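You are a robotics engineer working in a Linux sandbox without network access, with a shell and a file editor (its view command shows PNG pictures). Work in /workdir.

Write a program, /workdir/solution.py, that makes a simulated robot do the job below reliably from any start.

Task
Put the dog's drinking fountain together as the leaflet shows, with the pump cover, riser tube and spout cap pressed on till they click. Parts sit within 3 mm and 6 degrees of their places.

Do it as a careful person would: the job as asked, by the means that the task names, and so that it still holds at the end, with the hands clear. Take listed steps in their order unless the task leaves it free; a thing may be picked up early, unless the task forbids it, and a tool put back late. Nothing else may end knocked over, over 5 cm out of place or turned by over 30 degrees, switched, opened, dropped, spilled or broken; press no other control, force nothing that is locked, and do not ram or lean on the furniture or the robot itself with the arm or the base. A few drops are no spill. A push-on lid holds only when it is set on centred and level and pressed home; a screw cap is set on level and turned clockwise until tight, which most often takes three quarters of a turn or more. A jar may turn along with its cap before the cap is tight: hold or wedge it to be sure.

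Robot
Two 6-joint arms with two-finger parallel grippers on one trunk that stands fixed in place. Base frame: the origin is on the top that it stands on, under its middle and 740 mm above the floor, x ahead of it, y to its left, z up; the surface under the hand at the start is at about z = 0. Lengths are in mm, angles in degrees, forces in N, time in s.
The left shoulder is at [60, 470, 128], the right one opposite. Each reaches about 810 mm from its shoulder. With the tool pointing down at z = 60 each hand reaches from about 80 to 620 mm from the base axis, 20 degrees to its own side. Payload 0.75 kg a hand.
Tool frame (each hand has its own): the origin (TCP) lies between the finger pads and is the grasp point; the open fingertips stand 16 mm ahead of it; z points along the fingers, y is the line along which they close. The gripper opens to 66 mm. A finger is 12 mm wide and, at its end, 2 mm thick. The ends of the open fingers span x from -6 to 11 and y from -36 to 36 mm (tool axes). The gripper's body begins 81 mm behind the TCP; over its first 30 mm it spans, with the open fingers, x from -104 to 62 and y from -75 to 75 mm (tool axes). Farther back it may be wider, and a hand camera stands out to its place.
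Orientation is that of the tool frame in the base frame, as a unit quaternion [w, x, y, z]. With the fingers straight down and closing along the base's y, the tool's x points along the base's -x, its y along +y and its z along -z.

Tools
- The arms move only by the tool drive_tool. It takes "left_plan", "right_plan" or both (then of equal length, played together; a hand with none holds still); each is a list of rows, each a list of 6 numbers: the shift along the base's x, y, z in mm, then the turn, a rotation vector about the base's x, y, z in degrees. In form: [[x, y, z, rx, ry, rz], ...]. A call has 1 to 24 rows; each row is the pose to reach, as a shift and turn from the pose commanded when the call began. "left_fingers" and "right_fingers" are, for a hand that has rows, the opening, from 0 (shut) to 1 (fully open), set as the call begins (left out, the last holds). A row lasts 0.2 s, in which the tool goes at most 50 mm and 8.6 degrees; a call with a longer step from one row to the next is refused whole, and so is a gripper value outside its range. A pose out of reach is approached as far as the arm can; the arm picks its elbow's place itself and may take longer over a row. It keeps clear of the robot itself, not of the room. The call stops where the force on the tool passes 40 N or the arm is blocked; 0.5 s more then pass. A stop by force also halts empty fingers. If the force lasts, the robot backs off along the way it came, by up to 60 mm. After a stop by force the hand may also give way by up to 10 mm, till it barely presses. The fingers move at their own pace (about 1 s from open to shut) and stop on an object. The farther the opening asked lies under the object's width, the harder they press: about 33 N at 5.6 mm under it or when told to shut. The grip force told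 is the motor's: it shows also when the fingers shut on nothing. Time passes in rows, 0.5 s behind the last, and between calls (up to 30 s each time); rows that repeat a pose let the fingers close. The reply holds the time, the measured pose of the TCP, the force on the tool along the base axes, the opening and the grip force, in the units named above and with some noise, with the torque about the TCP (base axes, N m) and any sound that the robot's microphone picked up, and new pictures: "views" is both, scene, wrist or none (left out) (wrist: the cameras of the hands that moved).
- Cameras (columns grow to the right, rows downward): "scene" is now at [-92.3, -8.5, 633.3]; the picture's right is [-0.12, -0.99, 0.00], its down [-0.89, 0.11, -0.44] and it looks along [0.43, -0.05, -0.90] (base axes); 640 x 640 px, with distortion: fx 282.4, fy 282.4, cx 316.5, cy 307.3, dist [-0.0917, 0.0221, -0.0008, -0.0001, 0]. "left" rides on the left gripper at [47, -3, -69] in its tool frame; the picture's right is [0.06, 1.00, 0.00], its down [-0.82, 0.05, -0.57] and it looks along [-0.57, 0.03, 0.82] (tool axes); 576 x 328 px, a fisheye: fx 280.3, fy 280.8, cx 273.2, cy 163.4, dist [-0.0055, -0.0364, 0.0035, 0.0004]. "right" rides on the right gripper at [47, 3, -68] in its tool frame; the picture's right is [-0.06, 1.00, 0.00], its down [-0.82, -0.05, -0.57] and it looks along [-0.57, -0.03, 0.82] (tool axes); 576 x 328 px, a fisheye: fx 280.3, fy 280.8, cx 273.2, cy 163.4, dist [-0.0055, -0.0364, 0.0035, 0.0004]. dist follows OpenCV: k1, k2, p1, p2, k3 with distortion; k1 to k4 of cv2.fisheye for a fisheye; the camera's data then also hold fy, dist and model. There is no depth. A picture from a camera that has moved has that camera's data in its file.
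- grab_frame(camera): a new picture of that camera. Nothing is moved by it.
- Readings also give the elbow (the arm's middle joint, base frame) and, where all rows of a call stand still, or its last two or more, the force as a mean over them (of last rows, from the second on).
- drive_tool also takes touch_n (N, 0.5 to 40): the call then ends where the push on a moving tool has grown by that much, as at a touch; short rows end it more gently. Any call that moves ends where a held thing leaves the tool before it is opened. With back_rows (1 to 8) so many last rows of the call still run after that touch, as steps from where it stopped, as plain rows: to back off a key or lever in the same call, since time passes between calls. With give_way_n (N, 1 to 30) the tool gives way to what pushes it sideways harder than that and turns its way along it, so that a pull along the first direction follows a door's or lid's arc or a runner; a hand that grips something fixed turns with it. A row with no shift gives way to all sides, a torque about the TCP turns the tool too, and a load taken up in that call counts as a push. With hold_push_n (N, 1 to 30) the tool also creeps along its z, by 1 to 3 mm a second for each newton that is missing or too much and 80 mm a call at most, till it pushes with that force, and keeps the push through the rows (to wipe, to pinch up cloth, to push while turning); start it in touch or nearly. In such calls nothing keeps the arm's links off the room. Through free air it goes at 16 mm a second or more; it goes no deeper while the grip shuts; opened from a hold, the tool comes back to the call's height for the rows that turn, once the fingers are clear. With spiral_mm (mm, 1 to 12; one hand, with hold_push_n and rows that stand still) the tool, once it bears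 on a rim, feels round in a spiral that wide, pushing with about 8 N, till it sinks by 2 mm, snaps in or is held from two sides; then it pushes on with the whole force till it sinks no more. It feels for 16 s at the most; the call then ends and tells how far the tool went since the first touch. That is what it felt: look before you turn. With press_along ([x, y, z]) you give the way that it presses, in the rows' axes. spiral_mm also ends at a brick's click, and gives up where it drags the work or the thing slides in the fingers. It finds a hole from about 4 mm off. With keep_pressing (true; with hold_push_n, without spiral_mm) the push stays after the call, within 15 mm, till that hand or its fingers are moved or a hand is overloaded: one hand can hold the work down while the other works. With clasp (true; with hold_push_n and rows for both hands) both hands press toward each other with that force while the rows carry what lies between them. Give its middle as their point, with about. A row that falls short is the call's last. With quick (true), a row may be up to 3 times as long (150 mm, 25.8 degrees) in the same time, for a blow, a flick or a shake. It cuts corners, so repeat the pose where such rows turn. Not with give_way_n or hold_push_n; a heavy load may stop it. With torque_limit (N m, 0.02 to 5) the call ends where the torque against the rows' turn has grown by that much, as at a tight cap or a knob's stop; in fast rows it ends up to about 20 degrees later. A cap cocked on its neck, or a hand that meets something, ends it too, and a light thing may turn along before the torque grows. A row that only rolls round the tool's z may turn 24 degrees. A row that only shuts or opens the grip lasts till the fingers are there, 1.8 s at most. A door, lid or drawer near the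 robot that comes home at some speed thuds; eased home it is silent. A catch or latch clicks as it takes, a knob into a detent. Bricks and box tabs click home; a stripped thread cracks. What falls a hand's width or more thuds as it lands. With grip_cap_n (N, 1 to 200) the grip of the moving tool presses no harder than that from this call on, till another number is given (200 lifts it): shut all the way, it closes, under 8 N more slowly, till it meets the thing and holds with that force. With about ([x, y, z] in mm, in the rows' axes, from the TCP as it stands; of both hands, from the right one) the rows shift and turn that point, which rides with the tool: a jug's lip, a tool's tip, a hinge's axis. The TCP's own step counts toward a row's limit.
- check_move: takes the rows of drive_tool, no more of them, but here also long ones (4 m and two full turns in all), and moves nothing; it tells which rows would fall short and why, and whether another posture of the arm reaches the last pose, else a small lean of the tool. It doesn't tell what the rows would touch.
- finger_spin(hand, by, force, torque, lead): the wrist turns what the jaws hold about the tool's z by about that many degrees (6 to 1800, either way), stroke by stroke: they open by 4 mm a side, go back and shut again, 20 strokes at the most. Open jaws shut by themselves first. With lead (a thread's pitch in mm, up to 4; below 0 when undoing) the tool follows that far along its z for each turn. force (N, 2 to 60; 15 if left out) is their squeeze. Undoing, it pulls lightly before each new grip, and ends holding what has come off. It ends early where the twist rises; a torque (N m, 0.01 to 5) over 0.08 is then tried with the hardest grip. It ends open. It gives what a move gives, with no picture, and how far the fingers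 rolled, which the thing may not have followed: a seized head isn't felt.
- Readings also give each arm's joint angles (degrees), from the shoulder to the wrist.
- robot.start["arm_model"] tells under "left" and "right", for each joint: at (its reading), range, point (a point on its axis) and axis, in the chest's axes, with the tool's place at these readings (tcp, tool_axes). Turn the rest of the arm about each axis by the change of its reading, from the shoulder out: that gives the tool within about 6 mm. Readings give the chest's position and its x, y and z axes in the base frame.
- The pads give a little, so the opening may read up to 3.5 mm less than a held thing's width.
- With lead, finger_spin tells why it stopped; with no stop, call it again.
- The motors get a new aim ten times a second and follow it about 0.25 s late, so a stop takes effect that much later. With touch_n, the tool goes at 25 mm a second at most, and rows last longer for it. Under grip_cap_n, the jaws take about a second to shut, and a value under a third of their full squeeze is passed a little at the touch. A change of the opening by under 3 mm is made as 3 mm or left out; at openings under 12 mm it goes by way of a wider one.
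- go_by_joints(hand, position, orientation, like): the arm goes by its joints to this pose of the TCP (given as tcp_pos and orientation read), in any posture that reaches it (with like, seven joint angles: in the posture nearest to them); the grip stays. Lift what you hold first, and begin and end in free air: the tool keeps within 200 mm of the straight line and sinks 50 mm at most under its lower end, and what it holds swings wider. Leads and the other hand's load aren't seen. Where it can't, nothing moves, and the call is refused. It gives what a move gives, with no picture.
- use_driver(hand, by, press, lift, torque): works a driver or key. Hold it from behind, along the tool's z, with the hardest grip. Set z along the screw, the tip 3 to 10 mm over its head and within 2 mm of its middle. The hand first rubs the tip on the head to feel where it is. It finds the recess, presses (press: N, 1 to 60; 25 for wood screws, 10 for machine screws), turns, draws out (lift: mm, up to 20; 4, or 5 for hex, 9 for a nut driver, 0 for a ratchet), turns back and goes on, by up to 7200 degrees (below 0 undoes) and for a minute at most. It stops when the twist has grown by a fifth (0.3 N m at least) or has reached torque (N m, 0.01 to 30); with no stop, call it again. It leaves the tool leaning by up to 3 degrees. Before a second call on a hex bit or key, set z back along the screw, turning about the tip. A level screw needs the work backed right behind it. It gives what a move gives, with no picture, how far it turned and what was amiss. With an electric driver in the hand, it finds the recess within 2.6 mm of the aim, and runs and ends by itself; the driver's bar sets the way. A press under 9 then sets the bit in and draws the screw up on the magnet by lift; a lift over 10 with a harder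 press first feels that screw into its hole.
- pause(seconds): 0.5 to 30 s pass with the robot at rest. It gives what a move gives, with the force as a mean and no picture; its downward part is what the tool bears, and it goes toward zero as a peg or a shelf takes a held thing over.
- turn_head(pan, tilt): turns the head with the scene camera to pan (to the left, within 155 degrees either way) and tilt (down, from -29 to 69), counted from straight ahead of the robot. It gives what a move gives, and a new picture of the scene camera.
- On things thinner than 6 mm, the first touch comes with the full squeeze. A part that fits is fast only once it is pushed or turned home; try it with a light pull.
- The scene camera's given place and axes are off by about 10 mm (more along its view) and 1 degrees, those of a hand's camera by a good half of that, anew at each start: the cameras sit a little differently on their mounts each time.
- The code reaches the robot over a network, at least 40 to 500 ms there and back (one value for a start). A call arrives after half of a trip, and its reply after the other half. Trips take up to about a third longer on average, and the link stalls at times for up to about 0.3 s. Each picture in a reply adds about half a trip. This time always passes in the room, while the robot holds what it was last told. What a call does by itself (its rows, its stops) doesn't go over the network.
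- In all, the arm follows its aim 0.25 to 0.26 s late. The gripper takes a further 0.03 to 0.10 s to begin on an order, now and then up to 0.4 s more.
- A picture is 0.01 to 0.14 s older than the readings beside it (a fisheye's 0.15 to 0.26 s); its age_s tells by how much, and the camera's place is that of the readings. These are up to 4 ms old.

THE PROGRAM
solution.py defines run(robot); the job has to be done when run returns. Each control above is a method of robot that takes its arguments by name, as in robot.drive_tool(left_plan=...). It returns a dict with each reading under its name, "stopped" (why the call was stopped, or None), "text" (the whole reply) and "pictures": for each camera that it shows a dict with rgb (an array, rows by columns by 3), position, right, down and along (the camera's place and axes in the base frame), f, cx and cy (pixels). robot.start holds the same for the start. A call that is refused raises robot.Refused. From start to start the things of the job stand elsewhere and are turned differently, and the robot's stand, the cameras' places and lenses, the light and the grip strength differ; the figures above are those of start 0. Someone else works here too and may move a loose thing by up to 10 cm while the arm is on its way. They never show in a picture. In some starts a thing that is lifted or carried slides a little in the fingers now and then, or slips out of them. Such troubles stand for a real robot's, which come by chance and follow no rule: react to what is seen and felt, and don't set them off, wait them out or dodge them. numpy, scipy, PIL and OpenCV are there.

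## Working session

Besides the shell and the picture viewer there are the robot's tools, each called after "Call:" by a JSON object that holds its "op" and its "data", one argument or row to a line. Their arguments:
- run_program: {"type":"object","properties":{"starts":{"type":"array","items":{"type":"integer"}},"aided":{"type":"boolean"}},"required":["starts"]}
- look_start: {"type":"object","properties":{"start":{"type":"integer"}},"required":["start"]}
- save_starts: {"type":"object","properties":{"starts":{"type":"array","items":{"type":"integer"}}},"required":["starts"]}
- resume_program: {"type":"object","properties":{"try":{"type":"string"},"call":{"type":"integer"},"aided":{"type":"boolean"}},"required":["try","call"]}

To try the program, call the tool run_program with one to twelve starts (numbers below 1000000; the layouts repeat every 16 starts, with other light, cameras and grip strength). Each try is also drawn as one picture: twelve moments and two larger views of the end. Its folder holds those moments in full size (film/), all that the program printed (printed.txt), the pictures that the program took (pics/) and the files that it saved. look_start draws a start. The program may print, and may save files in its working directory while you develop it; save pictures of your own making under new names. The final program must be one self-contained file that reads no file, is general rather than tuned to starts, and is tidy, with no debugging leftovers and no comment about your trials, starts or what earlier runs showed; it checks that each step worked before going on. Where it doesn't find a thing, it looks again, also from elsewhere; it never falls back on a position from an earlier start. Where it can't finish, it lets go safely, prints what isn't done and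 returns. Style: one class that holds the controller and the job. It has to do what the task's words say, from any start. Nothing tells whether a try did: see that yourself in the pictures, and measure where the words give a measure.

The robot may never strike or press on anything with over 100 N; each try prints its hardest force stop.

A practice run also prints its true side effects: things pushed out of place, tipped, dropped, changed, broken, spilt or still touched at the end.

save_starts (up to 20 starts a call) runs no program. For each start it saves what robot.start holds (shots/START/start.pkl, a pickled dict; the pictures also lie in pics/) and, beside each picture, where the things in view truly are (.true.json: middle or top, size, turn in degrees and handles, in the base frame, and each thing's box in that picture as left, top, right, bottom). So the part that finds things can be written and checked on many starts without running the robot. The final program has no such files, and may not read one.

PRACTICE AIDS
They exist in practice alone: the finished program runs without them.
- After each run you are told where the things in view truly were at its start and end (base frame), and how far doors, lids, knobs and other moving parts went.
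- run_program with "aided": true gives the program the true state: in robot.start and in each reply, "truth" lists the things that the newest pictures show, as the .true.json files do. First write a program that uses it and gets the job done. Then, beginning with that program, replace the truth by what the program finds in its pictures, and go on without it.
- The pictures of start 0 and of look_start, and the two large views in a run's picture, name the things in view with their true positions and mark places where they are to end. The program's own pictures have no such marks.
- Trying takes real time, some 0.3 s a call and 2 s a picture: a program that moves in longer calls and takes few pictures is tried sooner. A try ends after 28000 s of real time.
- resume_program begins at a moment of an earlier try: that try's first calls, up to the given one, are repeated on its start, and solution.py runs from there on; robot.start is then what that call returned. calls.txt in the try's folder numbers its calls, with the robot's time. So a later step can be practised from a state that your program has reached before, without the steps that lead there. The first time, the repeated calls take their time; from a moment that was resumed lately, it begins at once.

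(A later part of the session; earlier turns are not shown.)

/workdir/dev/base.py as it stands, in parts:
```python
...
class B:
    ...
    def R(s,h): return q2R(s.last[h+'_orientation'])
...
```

Call:
{"op": "run_program", "data": {
  "starts": [8]
}}

```text
start 8: the program ran to its end; ended at 160 s after 134 calls; force stops 0; side effects: none; picture: runs/005_start8/film.png
truly, at the start (base frame, mm): fountain basin middle [335.0, -40.0, 52.0], turned -90.0 degrees; fountain pump middle [328.0, -199.0, 22.0], turned 79.0 degrees; pump impeller middle [245.0, 166.0, 16.0], turned 176.0 degrees; foam sleeve middle [449.0, 120.0, 15.0], turned -157.0 degrees; filter tray middle [531.0, 312.0, 12.0], turned -36.0 degrees; carbon filter middle [499.0, -100.0, 9.0], turned 38.0 degrees; carbon filter middle [167.0, 41.0, 9.0], turned 89.0 degrees; steel lid middle [446.0, -419.0, 10.0], turned 106.0 degrees; pump cover middle [344.0, 122.0, 16.0], turned -5.0 degrees; riser tube middle [478.0, -216.0, 37.0], turned -85.0 degrees; spout cap middle [188.0, 254.0, 13.0], turned -40.0 degrees; leaflet middle [661.0, -56.0, 133.0], turned -90.0 degrees
truly, at the end (base frame, mm): fountain basin middle [335.0, -40.0, 52.0], turned -90.0 degrees; fountain pump middle [328.0, -199.0, 22.0], turned 79.0 degrees; pump impeller middle [245.0, 166.0, 16.0], turned 176.0 degrees; foam sleeve middle [449.0, 120.0, 15.0], turned -157.0 degrees; filter tray middle [531.0, 312.0, 12.0], turned -36.0 degrees; carbon filter middle [499.0, -100.0, 9.0], turned 38.0 degrees; carbon filter middle [167.0, 41.0, 9.0], turned 89.0 degrees; steel lid middle [446.0, -419.0, 10.0], turned 106.0 degrees; pump cover middle [344.0, 122.0, 16.0], turned -5.0 degrees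; riser tube middle [478.0, -216.0, 37.0], turned -85.0 degrees; spout cap middle [188.0, 254.0, 13.0], turned -40.0 degrees; leaflet middle [661.0, -56.0, 133.0], turned -90.0 degrees
```

```bash
cd /workdir; python3 - <<'E'
import pickle,numpy as np,glob
np.set_printoptions(suppress=True,precision=1,linewidth=200,floatmode='fixed',sign=' ')
D=pickle.load(open(sorted(glob.glob('runs/*/data.pkl'))[-1],'rb'))
f=lambda a,n=1:' '.join(f'{x:5.{n}f}' for x in a)
for d in D[:36]: print(d[0][:2],d[1],f(d[2],0),'|',f(d[3]),'|',f(d[5]),'|',f(d[7]-d[8],2))
for d in D[36:]: print(f(d[2],0),'|',f(d[3]),'|',f(d[5],0),'|',f(d[7]-d[8],1))
E
```

```text
st 4.8     0     0   -30 |  -2.7  -1.0 -38.0 |  20.6  -1.0   2.8 |  0.46 -1.04  0.23 -0.88 -1.06  0.22
pa 6.0     0     0   -30 |  -2.7  -0.9 -38.0 |  19.9  -1.5   1.8 |  0.47 -0.89 -0.02 -0.93 -0.80  0.23
pa 7.2     0     0   -30 |  -2.8  -0.8 -37.9 |  17.8  -0.8   2.2 |  0.44 -0.79 -0.18 -0.87 -0.64  0.20
pa 8.8     0     0   -30 |  -2.9  -0.8 -37.7 |  17.0   0.3   1.7 |  0.43 -0.75 -0.20 -0.87 -0.66  0.20
pa 11.5     0     0   -30 |  -3.2  -0.9 -37.4 |  15.3   0.5   1.2 |  0.44 -0.67 -0.28 -0.87 -0.66  0.20
pa 16.2     0     0   -30 |  -3.1  -0.5 -36.7 |  12.5  -0.1   0.0 |  0.42 -0.55 -0.36 -0.92 -0.55  0.18
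st 17.0     0     0     0 |  -3.6  -0.5  -8.4 |  -6.4  -0.9  -6.0 |  0.42 -0.28 -1.15 -0.92 -0.03  0.20
pa 18.2     0     0     0 |  -3.4  -0.5  -6.5 |  -6.8   0.1  -5.8 |  0.40 -0.27 -0.80 -0.87 -0.29  0.17
pa 19.3     0     0     0 |  -3.3  -0.4  -6.1 |  -7.3  -0.5  -5.2 |  0.39 -0.29 -0.68 -0.87 -0.38  0.17
pa 20.9     0     0     0 |  -3.1  -0.5  -5.5 |  -5.0  -1.2  -5.1 |  0.39 -0.34 -0.48 -0.87 -0.53  0.17
pa 23.6     0     0     0 |  -2.8  -0.5  -5.0 |  -3.3   0.1  -4.5 |  0.41 -0.30 -0.46 -0.91 -0.44  0.18
pa 28.2     0     0     0 |  -2.5  -0.3  -4.1 |  -1.5   0.3  -2.7 |  0.37 -0.29 -0.31 -0.86 -0.51  0.14
st 29.1   -30    -0     0 | -31.1   0.6  -5.2 |  15.9  -0.4   3.2 |  0.31 -0.93  0.48 -0.92 -1.01  0.15
pa 30.3   -30    -0     0 | -32.0   0.5  -6.3 |  17.2  -0.5   3.0 |  0.30 -0.86  0.15 -0.87 -0.91  0.15
pa 31.4   -30    -0     0 | -32.1   0.5  -6.2 |  16.7   0.2   2.9 |  0.31 -0.84  0.14 -0.87 -0.92  0.15
pa 33.1   -30    -0     0 | -32.3   0.5  -6.0 |  15.0  -0.6   2.6 |  0.32 -0.68 -0.07 -0.92 -0.70  0.17
pa 35.7   -30    -0     0 | -32.8   0.2  -5.7 |  12.6  -0.8   2.3 |  0.36 -0.56 -0.21 -0.92 -0.69  0.21
pa 40.4   -30    -0     0 | -33.0   0.2  -5.2 |  10.2   0.2   1.6 |  0.37 -0.51 -0.20 -0.92 -0.75  0.21
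st 41.2     0     0     0 |  -6.3  -0.2   0.7 | -16.0  -0.3  -5.1 |  0.36  1.14 -1.81 -0.84  0.08  0.14
pa 42.4     0     0     0 |  -5.6   0.1   1.1 | -16.2  -0.3  -5.9 |  0.36  1.01 -1.52 -0.94 -0.03  0.13
pa 43.5     0     0     0 |  -5.5   0.0   1.2 | -15.0   0.3  -5.2 |  0.37  0.97 -1.43 -0.94 -0.07  0.14
pa 45.2     0     0     0 |  -5.4   0.1   1.3 | -13.9   0.2  -3.8 |  0.36  0.95 -1.37 -0.94 -0.11  0.13
pa 47.8     0     0     0 |  -5.1   0.0   1.4 | -11.2   0.9  -3.8 |  0.37  0.87 -1.22 -0.94 -0.18  0.13
pa 52.5     0     0     0 |  -5.0   0.0   1.4 |  -8.6   0.7  -3.7 |  0.35  0.93 -1.32 -0.89 -0.04  0.12
st 53.3    -0    30     0 |  -5.3  30.7   1.2 |  -1.9   0.2   2.2 |  0.21  0.99 -1.47 -0.81  0.03  0.49
pa 54.5    -0    30     0 |  -5.2  30.8   1.1 |  -3.9   0.3   0.4 |  0.20  0.97 -1.45 -0.81  0.04  0.39
pa 55.6    -0    30     0 |  -5.2  30.8   1.0 |  -3.0   0.1   0.2 |  0.20  0.97 -1.47 -0.81  0.06  0.39
pa 57.3    -0    30     0 |  -5.1  30.7   0.8 |  -2.7  -0.2  -0.5 |  0.21  0.96 -1.49 -0.81  0.09  0.40
pa 59.9    -0    30     0 |  -5.1  30.7   0.7 |  -2.1   0.5   0.5 |  0.21  0.96 -1.51 -0.81  0.11  0.40
pa 64.6    -0    30     0 |  -5.0  30.5   0.3 |  -2.7  -0.2  -0.3 |  0.23  0.94 -1.56 -0.81  0.17  0.42
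st 65.5     0     0     0 |  -4.7   0.2   0.4 | -14.5  -0.2  -4.7 |  0.35  0.76 -1.23 -0.94 -0.07 -0.14
pa 66.6     0     0     0 |  -4.5   0.6   0.4 | -13.7  -0.6  -4.3 |  0.31  0.73 -1.16 -0.94 -0.09 -0.18
pa 67.8     0     0     0 |  -4.4   0.6   0.5 | -12.8  -0.7  -3.7 |  0.30  0.70 -1.10 -0.94 -0.13 -0.19
pa 69.4     0     0     0 |  -4.3   0.7   0.5 | -11.3  -0.3  -3.5 |  0.30  0.68 -1.06 -0.94 -0.15 -0.04
pa 72.1     0     0     0 |  -4.0   0.8   0.4 | -10.8  -0.5  -2.4 |  0.28  0.57 -0.90 -0.94 -0.20 -0.05
pa 76.7     0     0     0 |  -3.8   1.0   0.3 |  -7.7   0.1  -2.5 |  0.25  0.52 -0.83 -0.94 -0.22 -0.08
    0     0    -3 |  -3.2   0.9   0.3 |     1    -1     3 |   0.3   0.6  -0.3  -0.9  -0.5  -0.1
    0     0    -6 |  -2.4   1.0  -1.0 |     5     1     5 |   0.2   0.4   0.2  -0.9  -0.8   0.0
    0     0    -9 |  -2.0   0.9  -2.2 |     3     0     5 |   0.2   0.3   0.8  -0.9  -1.3   0.0
    0     0   -12 |  -1.7   0.7  -6.6 |     5    -0     5 |   0.3   0.2   0.6  -0.9  -1.0   0.1
    0     0   -15 |  -1.8   0.8  -9.7 |     5     0     5 |   0.3   0.3   0.5  -0.9  -1.0   0.1
    0     0   -18 |  -2.1   0.8 -13.7 |     7     0     5 |   0.3   0.3   0.3  -0.9  -0.9   0.1
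    0     0   -21 |  -2.1   0.8 -17.6 |     8     0     4 |   0.3   0.1   0.4  -0.9  -1.0   0.2
    0     0   -24 |  -2.7   1.0 -22.0 |     8     0     4 |   0.2   0.2   0.1  -0.8  -0.8   0.0
    0     0   -21 |  -3.2   1.1 -22.0 |     4     1     1 |   0.2   0.2  -0.5  -0.9  -0.4   0.1
    0     0   -18 |  -3.6   1.0 -21.9 |    -5    -0    -4 |   0.3   0.2  -1.1  -0.9   0.1   0.2
    0     0   -15 |  -4.4   0.6 -19.6 |   -10    -0    -5 |   0.3   0.3  -1.3  -1.1   0.1   0.2
    0     0   -12 |  -3.8   0.9 -15.1 |   -11     1    -6 |   0.3   0.3  -1.1  -0.9   0.0   0.1
    0     0    -9 |  -3.7   0.4 -12.8 |   -11     0    -7 |   0.3   0.3  -1.2  -0.9   0.1   0.1
    0     0    -6 |  -3.2   0.5  -7.7 |    -8     0    -4 |   0.3   0.3  -0.8  -1.0  -0.1   0.1
    0     0    -3 |  -3.8   0.3  -6.2 |   -12     1    -5 |   0.3   0.3  -1.2  -1.0   0.1   0.1
    0     0     0 |  -3.5   0.5  -2.1 |   -13     0    -6 |   0.3   0.4  -1.1  -1.0   0.1   0.1
    0     0     3 |  -3.9   0.3   0.9 |   -13    -0    -6 |   0.4   0.4  -1.1  -1.1  -0.0   0.3
    0     0     6 |  -3.5   0.5   7.3 |   -17     0    -5 |   0.3   0.6  -0.8  -1.0  -0.2   0.2
    0     0     9 |  -3.8   0.4   9.5 |   -16     1    -6 |   0.3   0.7  -1.1  -1.0   0.0   0.2
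    0     0    12 |  -4.0   0.3  13.1 |   -18     0    -7 |   0.3   0.8  -1.2  -0.9   0.1   0.2
    0     0    15 |  -3.6   0.2  16.0 |   -17    -0    -6 |   0.3   0.7  -1.1  -0.9   0.1   0.2
    0     0    18 |  -3.0   0.1  19.4 |   -18    -0    -7 |   0.4   0.6  -0.7  -0.9  -0.1   0.2
    0     0    21 |  -3.7   0.2  22.0 |   -19     0    -7 |   0.4   0.8  -1.1  -0.9   0.1   0.2
    0     0    24 |  -2.7   0.2  25.5 |   -18     1    -7 |   0.4   0.5  -0.6  -1.0  -0.1   0.2
    0     0    21 |  -1.9   0.1  24.8 |     7     1     6 |   0.4   0.3   0.2  -1.0  -0.6   0.2
    0     0    18 |  -2.1   0.3  20.8 |     7     1     5 |   0.3   0.2   0.1  -0.9  -0.6   0.2
    0     0    15 |  -1.9  -0.0  16.3 |    10    -0     6 |   0.4   0.1   0.0  -1.0  -0.5   0.2
    0     0    12 |  -1.5   0.2  12.3 |    11    -0     6 |   0.3  -0.1   0.3  -0.9  -0.7   0.2
    0     0     9 |  -1.5   0.2   7.7 |    14     1     6 |   0.4  -0.2   0.0  -1.0  -0.5   0.1
    0     0     6 |  -2.0   0.1   2.1 |    16    -1     4 |   0.4  -0.2  -0.4  -1.0  -0.3   0.2
    0     0     3 |  -1.4   0.2   0.1 |    16    -1     4 |   0.4  -0.4   0.1  -1.0  -0.6   0.2
    0     0     0 |  -1.2   0.3  -3.0 |    14    -0     5 |   0.3  -0.4   0.1  -1.0  -0.5   0.2
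   -1    -0     0 |  -2.5   0.2  -6.9 |    19     1     4 |   0.4  -0.8   0.0  -1.1  -0.5   0.2
   -3    -0     0 |  -3.3   0.3  -8.0 |    22     1     4 |   0.4  -1.1   0.4  -1.0  -0.7   0.1
   -4    -0     0 |  -5.6   0.4  -7.7 |    21     0     4 |   0.4  -0.9   0.1  -1.0  -0.6   0.1
   -6    -0     0 |  -6.8   0.4  -7.5 |    21    -0     4 |   0.4  -1.0   0.2  -1.0  -0.6   0.1
   -7    -0     0 |  -9.2   0.4  -7.2 |    21    -0     4 |   0.4  -0.8  -0.1  -1.0  -0.5   0.1
   -9     0     0 |  -9.6   0.4  -7.4 |    20    -1     5 |   0.4  -1.0   0.3  -1.0  -0.7   0.2
  -11     0     0 | -11.8   0.4  -7.0 |    20    -0     3 |   0.4  -0.9   0.1  -1.0  -0.6   0.2
  -12     0     0 | -12.8   0.5  -7.3 |    20    -0     4 |   0.4  -1.0   0.2  -1.0  -0.7   0.2
  -11     0     0 | -12.9   0.5  -7.2 |     3     0    -3 |   0.3  -0.5  -0.6  -1.0  -0.2   0.1
   -9     0     0 | -12.6   0.5  -6.5 |    -7    -0    -5 |   0.3  -0.1  -1.2  -1.0   0.1   0.1
   -7    -0     0 | -11.0   0.2  -1.3 |   -13    -0    -6 |   0.4   0.2  -0.7  -1.0  -0.3   0.3
   -6    -0     0 |  -9.8   0.4   2.3 |   -16    -0    -6 |   0.3   0.7  -0.8  -0.9  -0.2   0.1
   -4    -0     0 |  -9.0   0.4   2.1 |   -16     0    -6 |   0.3   0.9  -1.1  -0.9  -0.1   0.1
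   -3    -0     0 |  -7.1   0.3   1.9 |   -17     1    -6 |   0.3   0.8  -1.0  -0.9  -0.1   0.1
   -1    -0     0 |  -5.9   0.3   1.9 |   -17     0    -6 |   0.3   0.9  -1.2  -0.9  -0.0   0.1
    0     0     0 |  -4.1   0.1   1.3 |   -17    -0    -6 |   0.4   0.8  -1.2  -0.9   0.1   0.1
    1     0     0 |  -2.4   0.2   2.2 |   -17    -0    -7 |   0.4   0.8  -1.0  -1.0  -0.1   0.1
    3     0     0 |  -0.7   0.0   1.7 |   -18     1    -6 |   0.4   0.7  -1.0  -0.9  -0.1   0.1
    4     0     0 |   0.1   0.2   1.4 |   -19     0    -6 |   0.3   0.9  -1.4  -0.9   0.1   0.1
    6     0     0 |   1.6   0.3   1.2 |   -17    -0    -6 |   0.3   1.0  -1.4  -0.9   0.2   0.1
    7     0     0 |   3.5  -0.1   2.0 |   -18     0    -6 |   0.4   0.8  -1.1  -0.9  -0.0   0.1
    9    -0     0 |   4.8  -0.1   2.3 |   -18     0    -6 |   0.4   1.0  -1.2  -1.0   0.0   0.1
   11    -0     0 |   6.8  -0.2   1.5 |   -19    -0    -6 |   0.4   0.7  -0.9  -1.0  -0.1   0.3
   12    -0     0 |   8.2  -0.1   2.2 |   -17     0    -5 |   0.4   0.7  -0.8  -1.0  -0.3   0.3
   11    -0     0 |   8.3  -0.2   1.7 |    -9    -0    -3 |   0.4   0.3  -0.2  -1.1  -0.4   0.3
    9    -0     0 |   7.4  -0.1  -2.5 |    15    -1     5 |   0.4  -0.2  -0.1  -1.1  -0.4   0.3
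    7     0     0 |   6.4  -0.1  -4.7 |    17    -0     5 |   0.4  -0.7   0.2  -1.1  -0.7   0.2
    6     0     0 |   5.7  -0.2  -7.2 |    21    -0     6 |   0.5  -1.1   0.5  -1.1  -0.8   0.2
    4     0     0 |   3.2   0.2  -8.2 |    23    -1     4 |   0.4  -1.0   0.1  -1.1  -0.6   0.1
    3     0     0 |   2.0  -0.1  -8.2 |    22    -0     4 |   0.4  -1.0   0.2  -1.1  -0.7   0.2
    1     0     0 |   0.9  -0.1  -7.9 |    21    -0     5 |   0.4  -1.2   0.5  -1.1  -0.8   0.2
    0     0     0 |  -0.3   0.3  -8.5 |    22    -1     5 |   0.4  -1.2   0.5  -1.1  -0.7   0.1
   -0    -2     0 |  -0.7   0.2  -8.2 |    22     1     5 |   0.2  -1.1   0.3  -1.1  -0.7  -0.0
   -0    -3     0 |  -0.9  -2.7  -8.5 |    23     1     4 |   0.4  -1.1   0.2  -1.1  -0.6   0.1
    0    -5     0 |  -1.2  -3.7  -8.4 |    14     0     1 |   0.3  -0.9  -0.1  -1.0  -0.4   0.1
    0    -6     0 |  -1.2  -4.9  -8.3 |    17     0     2 |   0.3  -0.9  -0.1  -1.0  -0.4   0.1
    0    -8     0 |  -1.2  -6.3  -7.9 |    16    -1     2 |   0.3  -0.9   0.0  -1.0  -0.5   0.1
    0    -9     0 |  -1.4  -7.6  -7.9 |    15    -0     2 |   0.2  -0.8  -0.1  -1.0  -0.5   0.1
    0   -11     0 |  -1.6  -8.5  -7.7 |     2    -0    -3 |   0.2  -0.8  -0.1  -1.0  -0.5  -0.0
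    0   -12     0 |  -1.6 -10.7  -7.5 |     7    -1    -2 |   0.3  -0.8  -0.2  -1.1  -0.5   0.1
    0   -11     0 |  -1.5 -10.8  -7.2 |     2    -1    -3 |   0.5  -0.8  -0.1  -1.1  -0.5   0.3
    0    -9     0 |  -1.4 -10.0  -7.0 |     6    -1    -1 |   0.5  -0.8   0.0  -1.1  -0.6   0.4
    0    -8     0 |  -1.7  -9.6  -6.9 |    15    -1     3 |   0.7  -0.7  -0.1  -1.1  -0.6   0.5
    0    -6     0 |  -1.6  -7.4  -7.0 |    12    -2    -1 |   0.6  -0.7  -0.2  -1.0  -0.4   0.3
    0    -5     0 |  -1.4  -5.5  -6.7 |    11    -1     0 |   0.5  -0.7  -0.1  -1.1  -0.5   0.3
   -0    -3     0 |  -1.7  -4.0  -6.8 |     8     0     1 |   0.5  -0.6  -0.2  -1.1  -0.4   0.3
   -0    -2     0 |  -1.4  -2.2  -7.6 |    19     0     4 |   0.5  -0.8  -0.1  -1.1  -0.4   0.3
    0     0     0 |  -1.5  -0.0  -7.7 |     6     0    -2 |   0.4  -0.7  -0.2  -1.1  -0.4   0.2
    0     2     0 |  -1.6   0.6  -7.4 |    16    -1     3 |   0.5  -0.7  -0.2  -1.1  -0.4   0.3
    0     3     0 |  -1.7   1.7  -7.0 |    15    -0     3 |   0.6  -0.6  -0.3  -1.1  -0.3   0.3
   -0     5     0 |  -1.8   2.3  -7.0 |    15    -0     2 |   0.7  -0.6  -0.4  -1.1  -0.3   0.4
   -0     6     0 |  -1.9   4.3  -7.1 |    20     0     4 |   0.6  -0.5  -0.4  -1.1  -0.3   0.4
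   -0     8     0 |  -1.7   6.2  -6.8 |    19    -0     4 |   0.6  -0.6  -0.3  -1.1  -0.3   0.3
   -0     9     0 |  -1.9   8.5  -6.9 |     8    -0     0 |   0.5  -0.5  -0.4  -1.1  -0.3   0.2
   -0    11     0 |  -2.0   9.4  -6.5 |     1    -0    -2 |   0.5  -0.5  -0.4  -1.1  -0.3   0.3
   -0    12     0 |  -1.9  11.6  -6.4 |     5     1    -1 |   0.4  -0.5  -0.5  -1.0  -0.2   0.2
   -0    11     0 |  -1.9  11.7  -6.2 |     4     0    -2 |   0.3  -0.5  -0.4  -1.0  -0.2   0.0
   -0     9     0 |  -1.9  11.3  -6.0 |     3    -1    -2 |   0.2  -0.4  -0.4  -1.1  -0.2  -0.1
   -0     8     0 |  -2.0   9.1  -5.7 |     7    -0     0 |   0.3  -0.4  -0.4  -1.1  -0.2   0.0
   -0     6     0 |  -1.9   6.7  -5.4 |     6     0     0 |   0.4  -0.4  -0.3  -1.1  -0.3   0.1
   -0     5     0 |  -2.0   6.1  -5.2 |    -1    -0    -3 |   0.3  -0.4  -0.3  -1.1  -0.4   0.0
    0     3     0 |  -1.9   3.8  -5.0 |     4     1    -2 |   0.3  -0.3  -0.4  -1.1  -0.2   0.1
    0     2     0 |  -2.0   3.1  -4.8 |    -4     0    -5 |   0.2  -0.3  -0.4  -1.1  -0.3  -0.0
    0     0     0 |  -2.2   1.7  -4.3 |    -4     0    -4 |   0.2  -0.4  -0.2  -1.1  -0.5   0.0
```

```bash
cd /workdir; cat > dev/crop.py <<'E'
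import sys, numpy as np, cv2
def crop(f,cx,cy,half,out=420,gamma=1.0,rot=True):
    im=cv2.imread(f)
    if rot: im=im[::-1,::-1]
    s=out/(2*half)
    M=np.array([[s,0,out/2-s*cx],[0,s,out/2-s*cy]])
    c=cv2.warpAffine(np.ascontiguousarray(im),M,(out,out),flags=cv2.INTER_CUBIC)
    return (255*(c/255.)**gamma).astype(np.uint8)
def grid(ims,cols):
    while len(ims)%cols: ims.append(np.zeros_like(ims[0]))
    return np.vstack([np.hstack(ims[i:i+cols]) for i in range(0,len(ims),cols)])
E
python3 - <<'E'
exec(open('dev/crop.py').read())
d='runs/004_start8/pics/'
I=[crop(d+'067_right.png',292,215,62,gamma=.45),crop(d+'070_right.png',291,165,55,gamma=.45),crop(d+'071_right.png',295,210,66,gamma=.45),crop(d+'088_right.png',290,203,75,gamma=.55),
crop(d+'022_left.png',290,240,58),crop(d+'026_left.png',276,236,58),crop(d+'035_left.png',279,247,58),crop(d+'044_left.png',272,233,50,gamma=.7),
crop(d+'079_right.png',292,215,72),crop(d+'054_right.png',297,195,62,gamma=.8),crop(d+'009_left.png',285,170,70),crop(d+'062_right.png',294,205,66)]
cv2.imwrite('pics/a.png',grid(I,4))
E
```

```text
(no output)
```

View /workdir/pics/a.png

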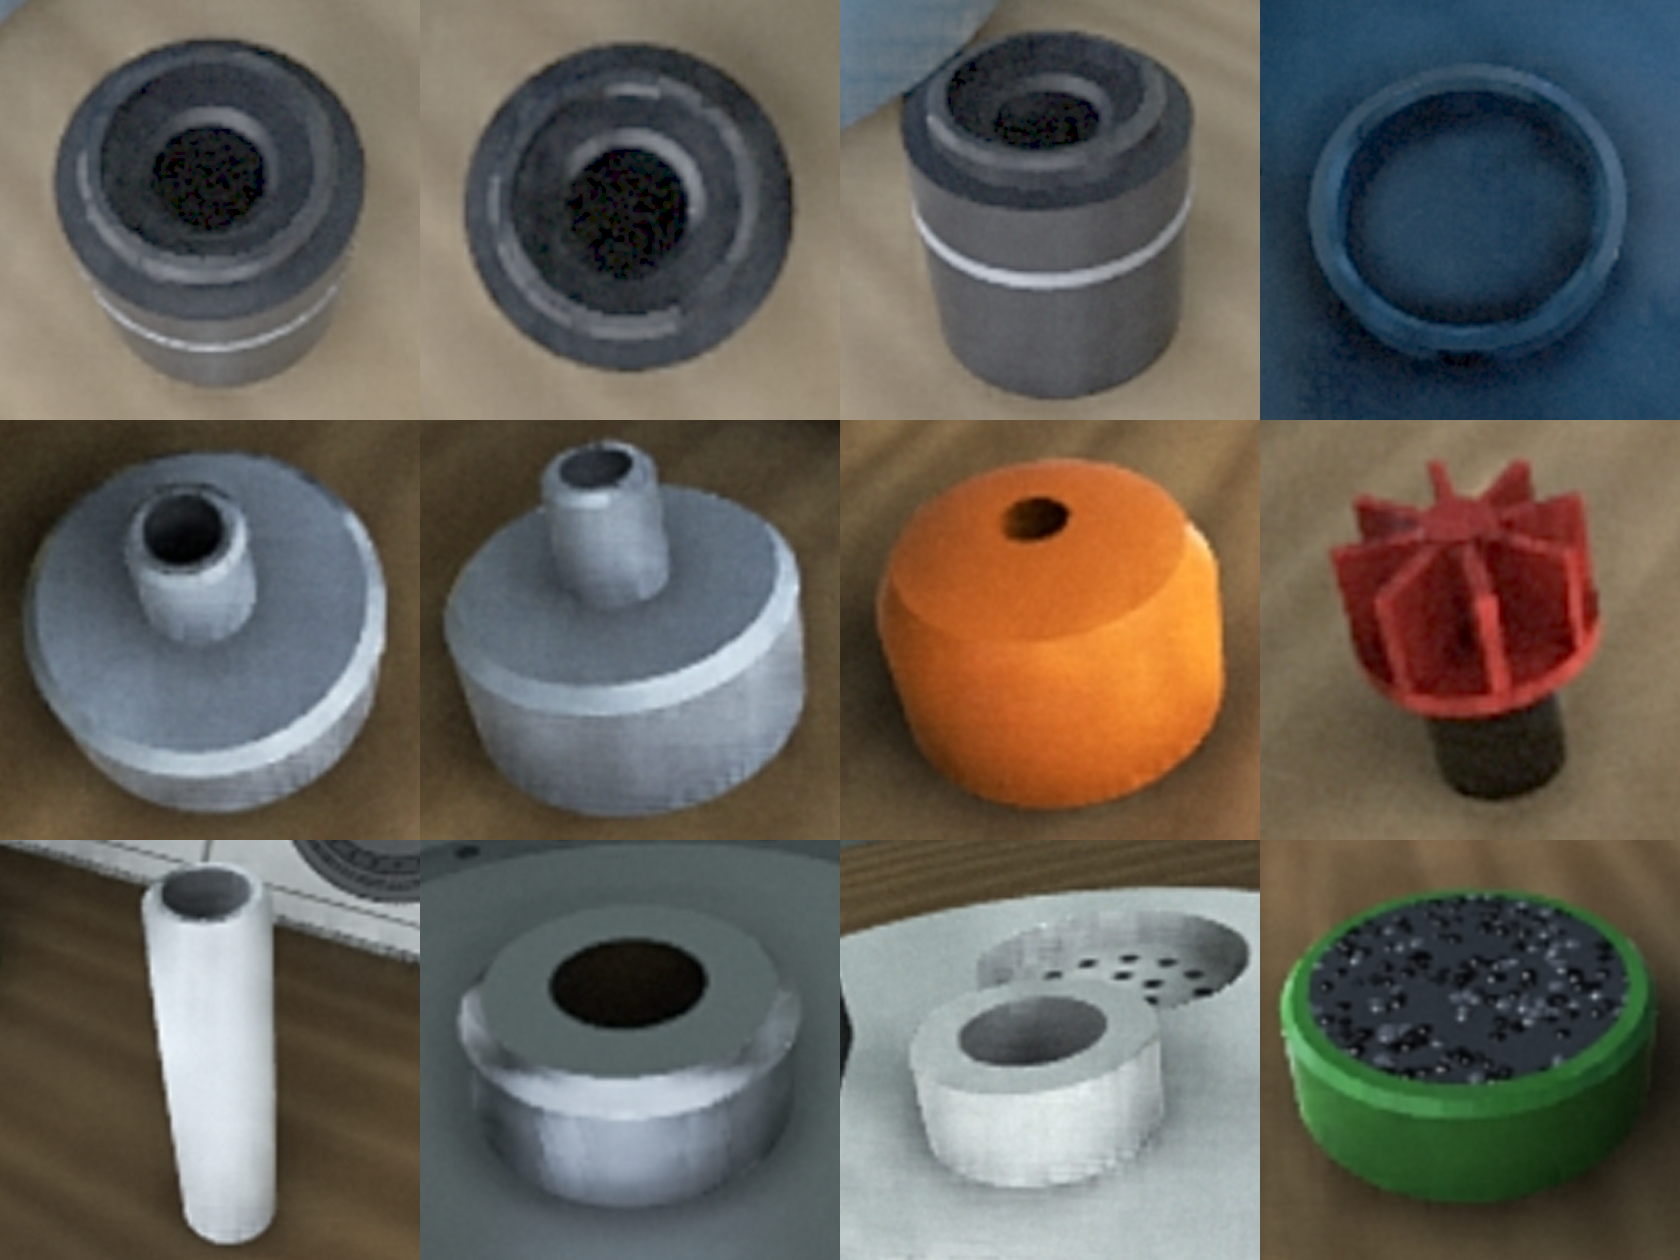

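```bash
cd /workdir; cat > dev/vis.py <<'E'
import numpy as np, cv2, pickle, json
from scipy.spatial.transform import Rotation as Rot
from scipy.ndimage import map_coordinates
from scipy.optimize import least_squares
def rv(v): return Rot.from_rotvec(v).as_matrix()
class Pic:
    def __init__(s,d):
        s.d=d; s.rgb=d['rgb']; s.p=np.array(d['position'],float)
        U,_,V=np.linalg.svd(np.c_[d['right'],d['down'],d['along']]); s.R=U@V
        s.img=cv2.GaussianBlur(np.sqrt(s.rgb.astype(np.float32)+4)*16,(0,0),0.8)
    def px(s,X):
        d=s.d; k=d['dist']; r=np.hypot(X[...,0],X[...,1])+1e-9
        if d['model']=='fisheye':
            t=np.arctan2(r,X[...,2]); t2=t*t
            g=t*(1+t2*(k[0]+t2*(k[1]+t2*(k[2]+t2*k[3]))))/r
            x,y=X[...,0]*g,X[...,1]*g
        else:
            z=np.maximum(X[...,2],1e-3);a,b=X[...,0]/z,X[...,1]/z; r2=a*a+b*b
            g=1+r2*(k[0]+r2*(k[1]+r2*k[4]))
            x=a*g+2*k[2]*a*b+k[3]*(r2+2*a*a); y=b*g+k[2]*(r2+2*b*b)+2*k[3]*a*b
        return np.stack([d['f']*x+d['cx'],d['fy']*y+d['cy']],-1)
    def ray(s,uv):
        d=s.d; K=np.array([[d['f'],0,d['cx']],[0,d['fy'],d['cy']],[0,0,1.]]); uv=np.asarray(uv,float).reshape(-1,2)
        if d['model']=='fisheye':
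            k=d['dist']; a=(uv-[d['cx'],d['cy']])/[d['f'],d['fy']]; td=np.linalg.norm(a,axis=1)+1e-9; t=td.copy()
            for _ in range(20): t2=t*t; t=td/(1+t2*(k[0]+t2*(k[1]+t2*(k[2]+t2*k[3]))))
            return np.c_[a*(np.sin(t)/td)[:,None],np.cos(t)]
        a=cv2.undistortPoints(uv[:,None],K,np.array(d['dist']))[:,0]; v=np.c_[a,np.ones(len(a))]
        return v/np.linalg.norm(v,axis=1)[:,None]
def hidden(prof,P,C,eps=0.35):
    """P (n,3), C (3) in part frame"""
    D=C-P; L=np.linalg.norm(D,axis=1); dz=np.where(np.abs(D[:,2])<1e-3,1e-3,D[:,2])
    a=prof; b=np.roll(prof,-1,0); r0,z0=a[:,0],a[:,1]; dr,dh=b[:,0]-r0,b[:,1]-z0
    t0=(z0[None]-P[:,2:3])/dz[:,None]; t1=dh[None]/dz[:,None]
    x0=P[:,0:1]+t0*D[:,0:1]; y0=P[:,1:2]+t0*D[:,1:2]; x1=t1*D[:,0:1]; y1=t1*D[:,1:2]
    A=x1*x1+y1*y1-dr*dr; B=x0*x1+y0*y1-r0*dr; Cc=x0*x0+y0*y0-r0*r0
    A=np.where(np.abs(A)<1e-9,1e-9,A); disc=B*B-A*Cc; q=np.sqrt(np.maximum(disc,0)); out=np.zeros(len(P),bool)
    for sg in (1,-1):
        s=(-B+sg*q)/A; t=t0+s*t1
        out|=((disc>0)&(s>=0)&(s<=1)&(t*L[:,None]>eps)&(t<1)).any(1)
    return out
def contour(prof,C,edges=None,n=48):
    """sample descriptors: (i,j,s,phi) -> point between vertices i,j; kind"""
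    rho=np.hypot(C[0],C[1])+1e-6; pc=np.arctan2(C[1],C[0]); out=[]
    for i in (edges if edges is not None else range(len(prof))):
        if prof[i,0]>0.5:
            m=int(np.clip(prof[i,0]*3,24,140)); ph=pc+np.arange(m)*2*np.pi/m
            out.append(np.c_[np.full(m,i),np.full(m,i),np.zeros(m),ph])
    for i in range(len(prof)):
        j=(i+1)%len(prof); d=prof[j]-prof[i]; L=np.hypot(*d)
        if d[1]<3.5: continue
        nr,nz=d[1]/L,-d[0]/L; c=(nr*prof[i,0]+nz*(prof[i,1]-C[2]))/(nr*rho)
        if abs(c)<0.98:
            m=max(2,int(L/2.5)); s=(np.arange(m)+.5)/m
            for sg in (1,-1): out.append(np.c_[np.full(m,i),np.full(m,j),s,np.full(m,pc+sg*np.arccos(c))])
    return np.vstack(out)
def points(prof,S):
    i,j=S[:,0].astype(int),S[:,1].astype(int); rzz=prof[i]+(prof[j]-prof[i])*S[:,2:3]; c,s=np.cos(S[:,3]),np.sin(S[:,3])
    P=np.c_[rzz[:,0]*c,rzz[:,0]*s,rzz[:,1]]; d=prof[j]-prof[i]
    T=np.where((i==j)[:,None],np.c_[-s,c,0*s],np.c_[d[:,0]*c,d[:,0]*s,d[:,1]])
    return P,T/np.linalg.norm(T,axis=1)[:,None]
def profile(pic,uv,N,w):
    o=np.arange(-w-1,w+1.01,0.5); g=uv[:,None]+N[:,None]*o[None,:,None]
    T=np.c_[-N[:,1],N[:,0]]; v=0
    for k in (-1.5,0,1.5):
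        q=(g+k*T[:,None]).astype(np.float32)
        v=v+cv2.remap(pic.img,q[...,0],q[...,1],cv2.INTER_LINEAR,borderMode=cv2.BORDER_REPLICATE)/3
    return o[2:-2],np.linalg.norm(v[:,3:-1]-v[:,1:-3],axis=2)
def nearest_edge(pic,uv,N,w,thr=3.):
    o,G=profile(pic,uv,N,w)
    pk=(G[:,1:-1]>=G[:,:-2])&(G[:,1:-1]>G[:,2:])&(G[:,1:-1]>thr)
    sc=np.where(pk,np.sqrt(G[:,1:-1])*np.exp(-0.5*(o[1:-1]/(0.6*w))**2),0); k=sc.argmax(1)+1; r=np.arange(len(uv))
    a,b,c=G[r,k-1],G[r,k],G[r,k+1]
    return o[k]+0.25*(a-c)/np.minimum(a-2*b+c,-1e-6),np.where(sc.max(1)>0,b,0)
def draw(im,uv,col,s=1,off=(0,0)):
    for u in uv: cv2.circle(im,(int(round(((u[0]-off[0])*s)*8)),int(round(((u[1]-off[1])*s)*8))),10,col,-1,cv2.LINE_AA,3)
E
cat > dev/prof0.py <<'E'
import numpy as np
PROF={
'fountain basin':[(0,0),(104,0),(106,104),(100,104),(100,80),(92,80),(92,5),(25,5),(25,13),(22.5,13),(21,11),(21,5),(0,5)],
'fountain pump':[(0,0),(20,0),(20,26),(20,28),(20,40),(16,40),(16,43),(15,44),(13,44),(13,40),(9,40),(7.5,38.5),(7.5,20),(0,20)],
'pump impeller':[(0,0),(7,0),(7,18),(12,18),(12,20),(12,32),(0,32)],
'foam sleeve':[(21,0),(29,0),(29,30),(23,30),(21,28)],
'filter tray':[(10,0),(97,0),(97,12),(17,12),(17,24),(10,24)],
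'carbon filter':[(0,0),(26,0),(26,16),(24.5,18),(22,18),(0,18)],
'steel lid':[(10,0),(98,0),(98,6),(106,6),(106,10),(97,10),(92,5),(82,5),(19,5),(19,17),(20,17),(17,20),(10,20)],
'pump cover':[(16,0),(20,0),(20,16),(18,18),(6,18),(6,31),(5,32),(4,32),(4,15),(16,15)],
'riser tube':[(6.5,0),(9,0),(9,72.5),(7.5,74),(6.5,74)],
'spout cap':[(9,0),(19,0),(19,22),(16,26),(3.5,26),(3.5,18),(9,18)],
}
PROF={k:np.array(v,float) for k,v in PROF.items()}
E
cat > dev/fitprof.py <<'E'
import sys; sys.path.insert(0,'/workdir/dev')
from vis import *; from prof0 import PROF; from crop import grid
np.set_printoptions(suppress=True,precision=1,linewidth=200)
L=pickle.load(open('/workdir/runs/004_start8/log.pkl','rb'))
def fmask(h):
    A=np.array([r['pictures'][h]['rgb'].max(2) for t,r in L if h in r.get('pictures',{})])
    m=(np.percentile(A,85,axis=0)<75).astype(np.uint8)
    return cv2.dilate(m,np.ones((9,9),np.uint8))
FM={h:fmask(h) for h in('left','right')}
def obs(pic,h,prof,c,A,w,edges=None):
    C=A.T@(-c); S=contour(prof,C,edges); P,T=points(prof,S)
    v=~hidden(prof,P,C,0.6); X=P@A.T+c; uv=pic.px(X); d=pic.px(X+0.1*T@A.T)-uv
    N=np.c_[-d[:,1],d[:,0]]; N/=np.linalg.norm(N,axis=1)[:,None]+1e-9
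    v&=(uv[:,0]>4)&(uv[:,0]<571)&(uv[:,1]>4)&(uv[:,1]<323)
    v[v]=FM[h][uv[v,1].astype(int),uv[v,0].astype(int)]==0
    S,uv,N=S[v],uv[v],N[v]; o,g=nearest_edge(pic,uv,N,w)
    return S,uv,N,o,g
def views(name):
    V=[]
    for t,r in L:
        if t==name and not r['stopped']:
            h=list(r['pictures'])[0]; pic=Pic(r['pictures'][h]); tr=min([x for x in r['truth'] if x['name']==name],key=lambda x:np.linalg.norm(np.array(x['centre'])-pic.p))
            c=np.array([*tr['centre'][:2],0]); V.append([pic,h,pic.R.T@(c-pic.p),pic.R.T.copy(),r])
    return V
def coarse(pic,h,prof,c,A,edges=None):
    best=None
    for dz in (0.92,0.96,1,1.04,1.08):
        c1=c*dz; S,uv,N,_,_=obs(pic,h,prof,c1,A,2,edges)
        gx=cv2.Sobel(pic.img,-1,1,0);gy=cv2.Sobel(pic.img,-1,0,1)
        sh=np.stack(np.meshgrid(np.arange(-40,41,1.5),np.arange(-40,41,1.5)),-1).reshape(-1,2)
        q=(uv[None]+sh[:,None]).astype(np.float32)
        G=np.linalg.norm(cv2.remap(gx,q[...,0],q[...,1],1)*N[None,:,0:1]+cv2.remap(gy,q[...,0],q[...,1],1)*N[None,:,1:2],axis=2)
        sc=np.sqrt(G).mean(1); k=sc.argmax()
        if best is None or sc[k]>best[0]: best=(sc[k],c1,sh[k])
    _,c,sh=best; m=c+A[:,2]*prof[:,1].max()/2; r=pic.ray(pic.px(m)+sh)[0]
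    return c+r*np.linalg.norm(m)-m
def fit(name,V,free,edges=None,ws=(5,4,3,2.5,2,2,2),tiltsig=3):
    prof0=PROF[name]; prof=prof0.copy(); A0=[v[3].copy() for v in V]
    for it,w in enumerate(ws):
        O=[obs(v[0],v[1],prof,v[2],v[3],w,edges) for v in V]; fr=free if it>=2 else []
        def unpack(x):
            p=prof.copy()
            for k,(ax,idx) in enumerate(fr): p[list(idx),ax]+=x[5*len(V)+k]
            return p,[(v[2]+x[5*i:5*i+3],v[3]@rv([x[5*i+3]/57,x[5*i+4]/57,0])) for i,v in enumerate(V)]
        def res(x):
            p,Q=unpack(x); out=[]
            for v,(c,A),(S,uv,N,o,g),a0 in zip(V,Q,O,A0):
                u=v[0].px(points(p,S)[0]@A.T+c); out.append((((u-uv)*N).sum(1)-o)*np.minimum(g/12,1))
                out.append((a0.T@A[:,2])[:2]*57/tiltsig)
            out.append((p-prof0).ravel()/5)
            return np.concatenate(out)
        x=least_squares(res,np.zeros(5*len(V)+len(fr)),loss='soft_l1',f_scale=0.5,max_nfev=8).x
        prof,Q=unpack(x)
        for v,(c,A) in zip(V,Q): v[2],v[3]=c,A
    return prof
def show(name,V,prof,edges=None,out=420,gamma=.6):
    I=[]
    for pic,h,c,A,r in V:
        S,uv,N,o,g=obs(pic,h,prof,c,A,2,edges); m=(uv.max(0)+uv.min(0))/2; half=(uv.max(0)-uv.min(0)).max()/2+6; s=out/2/half; off=m-half
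        im=cv2.warpAffine(pic.rgb[...,::-1].copy(),np.array([[s,0,-off[0]*s],[0,s,-off[1]*s]]),(out,out),flags=cv2.INTER_CUBIC)
        im=(255*(im/255.)**gamma).astype(np.uint8); good=(g>0)&(np.abs(o)<0.8)
        draw(im,uv[good],(0,255,0),s,off); draw(im,uv[~good],(0,0,255),s,off); I.append(im[::-1,::-1])
    return I
FREE={
'fountain pump':[(1,(2,)),(1,(3,)),(1,(4,5)),(0,(5,6)),(1,(6,)),(0,(7,)),(0,(8,9)),(1,(9,10)),(0,(10,)),(0,(11,12)),(1,(11,))],
'pump cover':[(1,(2,)),(0,(3,)),(1,(3,4)),(0,(4,5)),(1,(5,)),(0,(6,)),(0,(7,8))],
'spout cap':[(1,(2,)),(0,(3,)),(0,(4,5))],
'riser tube':[(1,(2,)),(0,(3,)),(0,(0,4))],
'foam sleeve':[(0,(3,)),(0,(0,4)),(1,(4,))],
'carbon filter':[(1,(2,)),(0,(3,)),(0,(4,))],
'filter tray':[(1,(2,3)),(0,(3,4)),(0,(0,5))],
'pump impeller':[(0,(1,2)),(1,(2,3)),(1,(4,))],
'steel lid':[(1,(3,)),(1,(4,5)),(0,(5,)),(0,(6,)),(1,(6,7)),(0,(7,)),(1,(8,)),(0,(8,9)),(1,(9,10)),(0,(10,)),(0,(11,)),(0,(0,12))],
'fountain basin':[(0,(3,)),(0,(4,)),(1,(4,5)),(0,(5,)),(0,(6,)),(1,(6,7,11,12)),(0,(7,8)),(1,(8,9)),(0,(9,)),(0,(10,11)),(1,(10,))],
}
if __name__=='__main__':
    I=[]
    for name in sys.argv[1:]:
        name=[k for k in PROF if name in k][0]; V=views(name)
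        for v in V: v[2]=coarse(v[0],v[1],PROF[name],v[2],v[3])
        p=fit(name,V,FREE[name]); print(name,[tuple(map(float,x.round(1))) for x in p])
        for v in V: print('   up in read base',np.degrees(v[0].R@v[3][:,2])[:2],'pos',v[0].R@v[2]+v[0].p)
        I+=(show(name,V,p)*2)[:4]
    cv2.imwrite('/workdir/pics/a.png',grid(I,4))
E
time python3 dev/fitprof.py 'fountain pump' cover cap riser
```

```text
fountain pump [(0.0, 0.0), (20.0, 0.0), (20.0, 28.7), (20.0, 28.7), (20.0, 39.8), (16.1, 39.8), (16.1, 42.5), (15.1, 44.0), (13.5, 44.0), (13.5, 43.2), (8.6, 43.2), (7.5, 37.3), (7.5, 20.0), (0.0, 20.0)]
   up in read base [-2.2 -1.3] pos [ 332.3 -188.8   -3.5]
   up in read base [-3.9 -3.3] pos [ 334.6 -186.8   -3.2]
   up in read base [-1.7 -0.5] pos [ 330.7 -191.3   -7.7]
   up in read base [-2.1 -2.1] pos [ 332.7 -187.8    2.5]
   up in read base [-1.  -1.1] pos [ 336.9 -185.6   -6.6]
pump cover [(16.0, 0.0), (20.0, 0.0), (20.0, 15.7), (18.0, 18.3), (6.0, 18.3), (6.0, 30.7), (5.3, 32.0), (3.7, 32.0), (3.7, 15.0), (16.0, 15.0)]
   up in read base [ 5.8 -0.3] pos [339.4 130.4   4.9]
   up in read base [ 5.5 -0.4] pos [338.  130.4   4.5]
   up in read base [7.5 1.4] pos [345.  137.1  -1.5]
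   up in read base [5.5 0.7] pos [328.2 128.9   4.3]
spout cap [(9.0, 0.0), (19.0, 0.0), (19.0, 17.7), (15.7, 26.0), (3.3, 26.0), (3.3, 18.0), (9.0, 18.0)]
   up in read base [0.3 2.4] pos [183.7 263.3   3.7]
   up in read base [3.3 0.8] pos [180.4 263.1   3.4]
   up in read base [ 0.6 -1.4] pos [185.7 260.8   6.8]
   up in read base [0.7 6.2] pos [189.5 268.8  -0.2]
   up in read base [5.2 0. ] pos [171.  263.4   4.6]
riser tube [(6.8, 0.0), (9.0, 0.0), (9.0, 66.9), (6.8, 74.0), (6.8, 74.0)]
   up in read base [-2.1 -0.7] pos [ 483.3 -208.9    0.5]
   up in read base [-2.3 -0.6] pos [ 484.1 -209.1    3.3]
   up in read base [-2.7 -1.5] pos [ 483.2 -208.3    2.9]
   up in read base [-1.8 -0.6] pos [ 486.7 -208.1    6.7]
real	0m6.472s
user	0m8.250s
sys	0m0.405s
```

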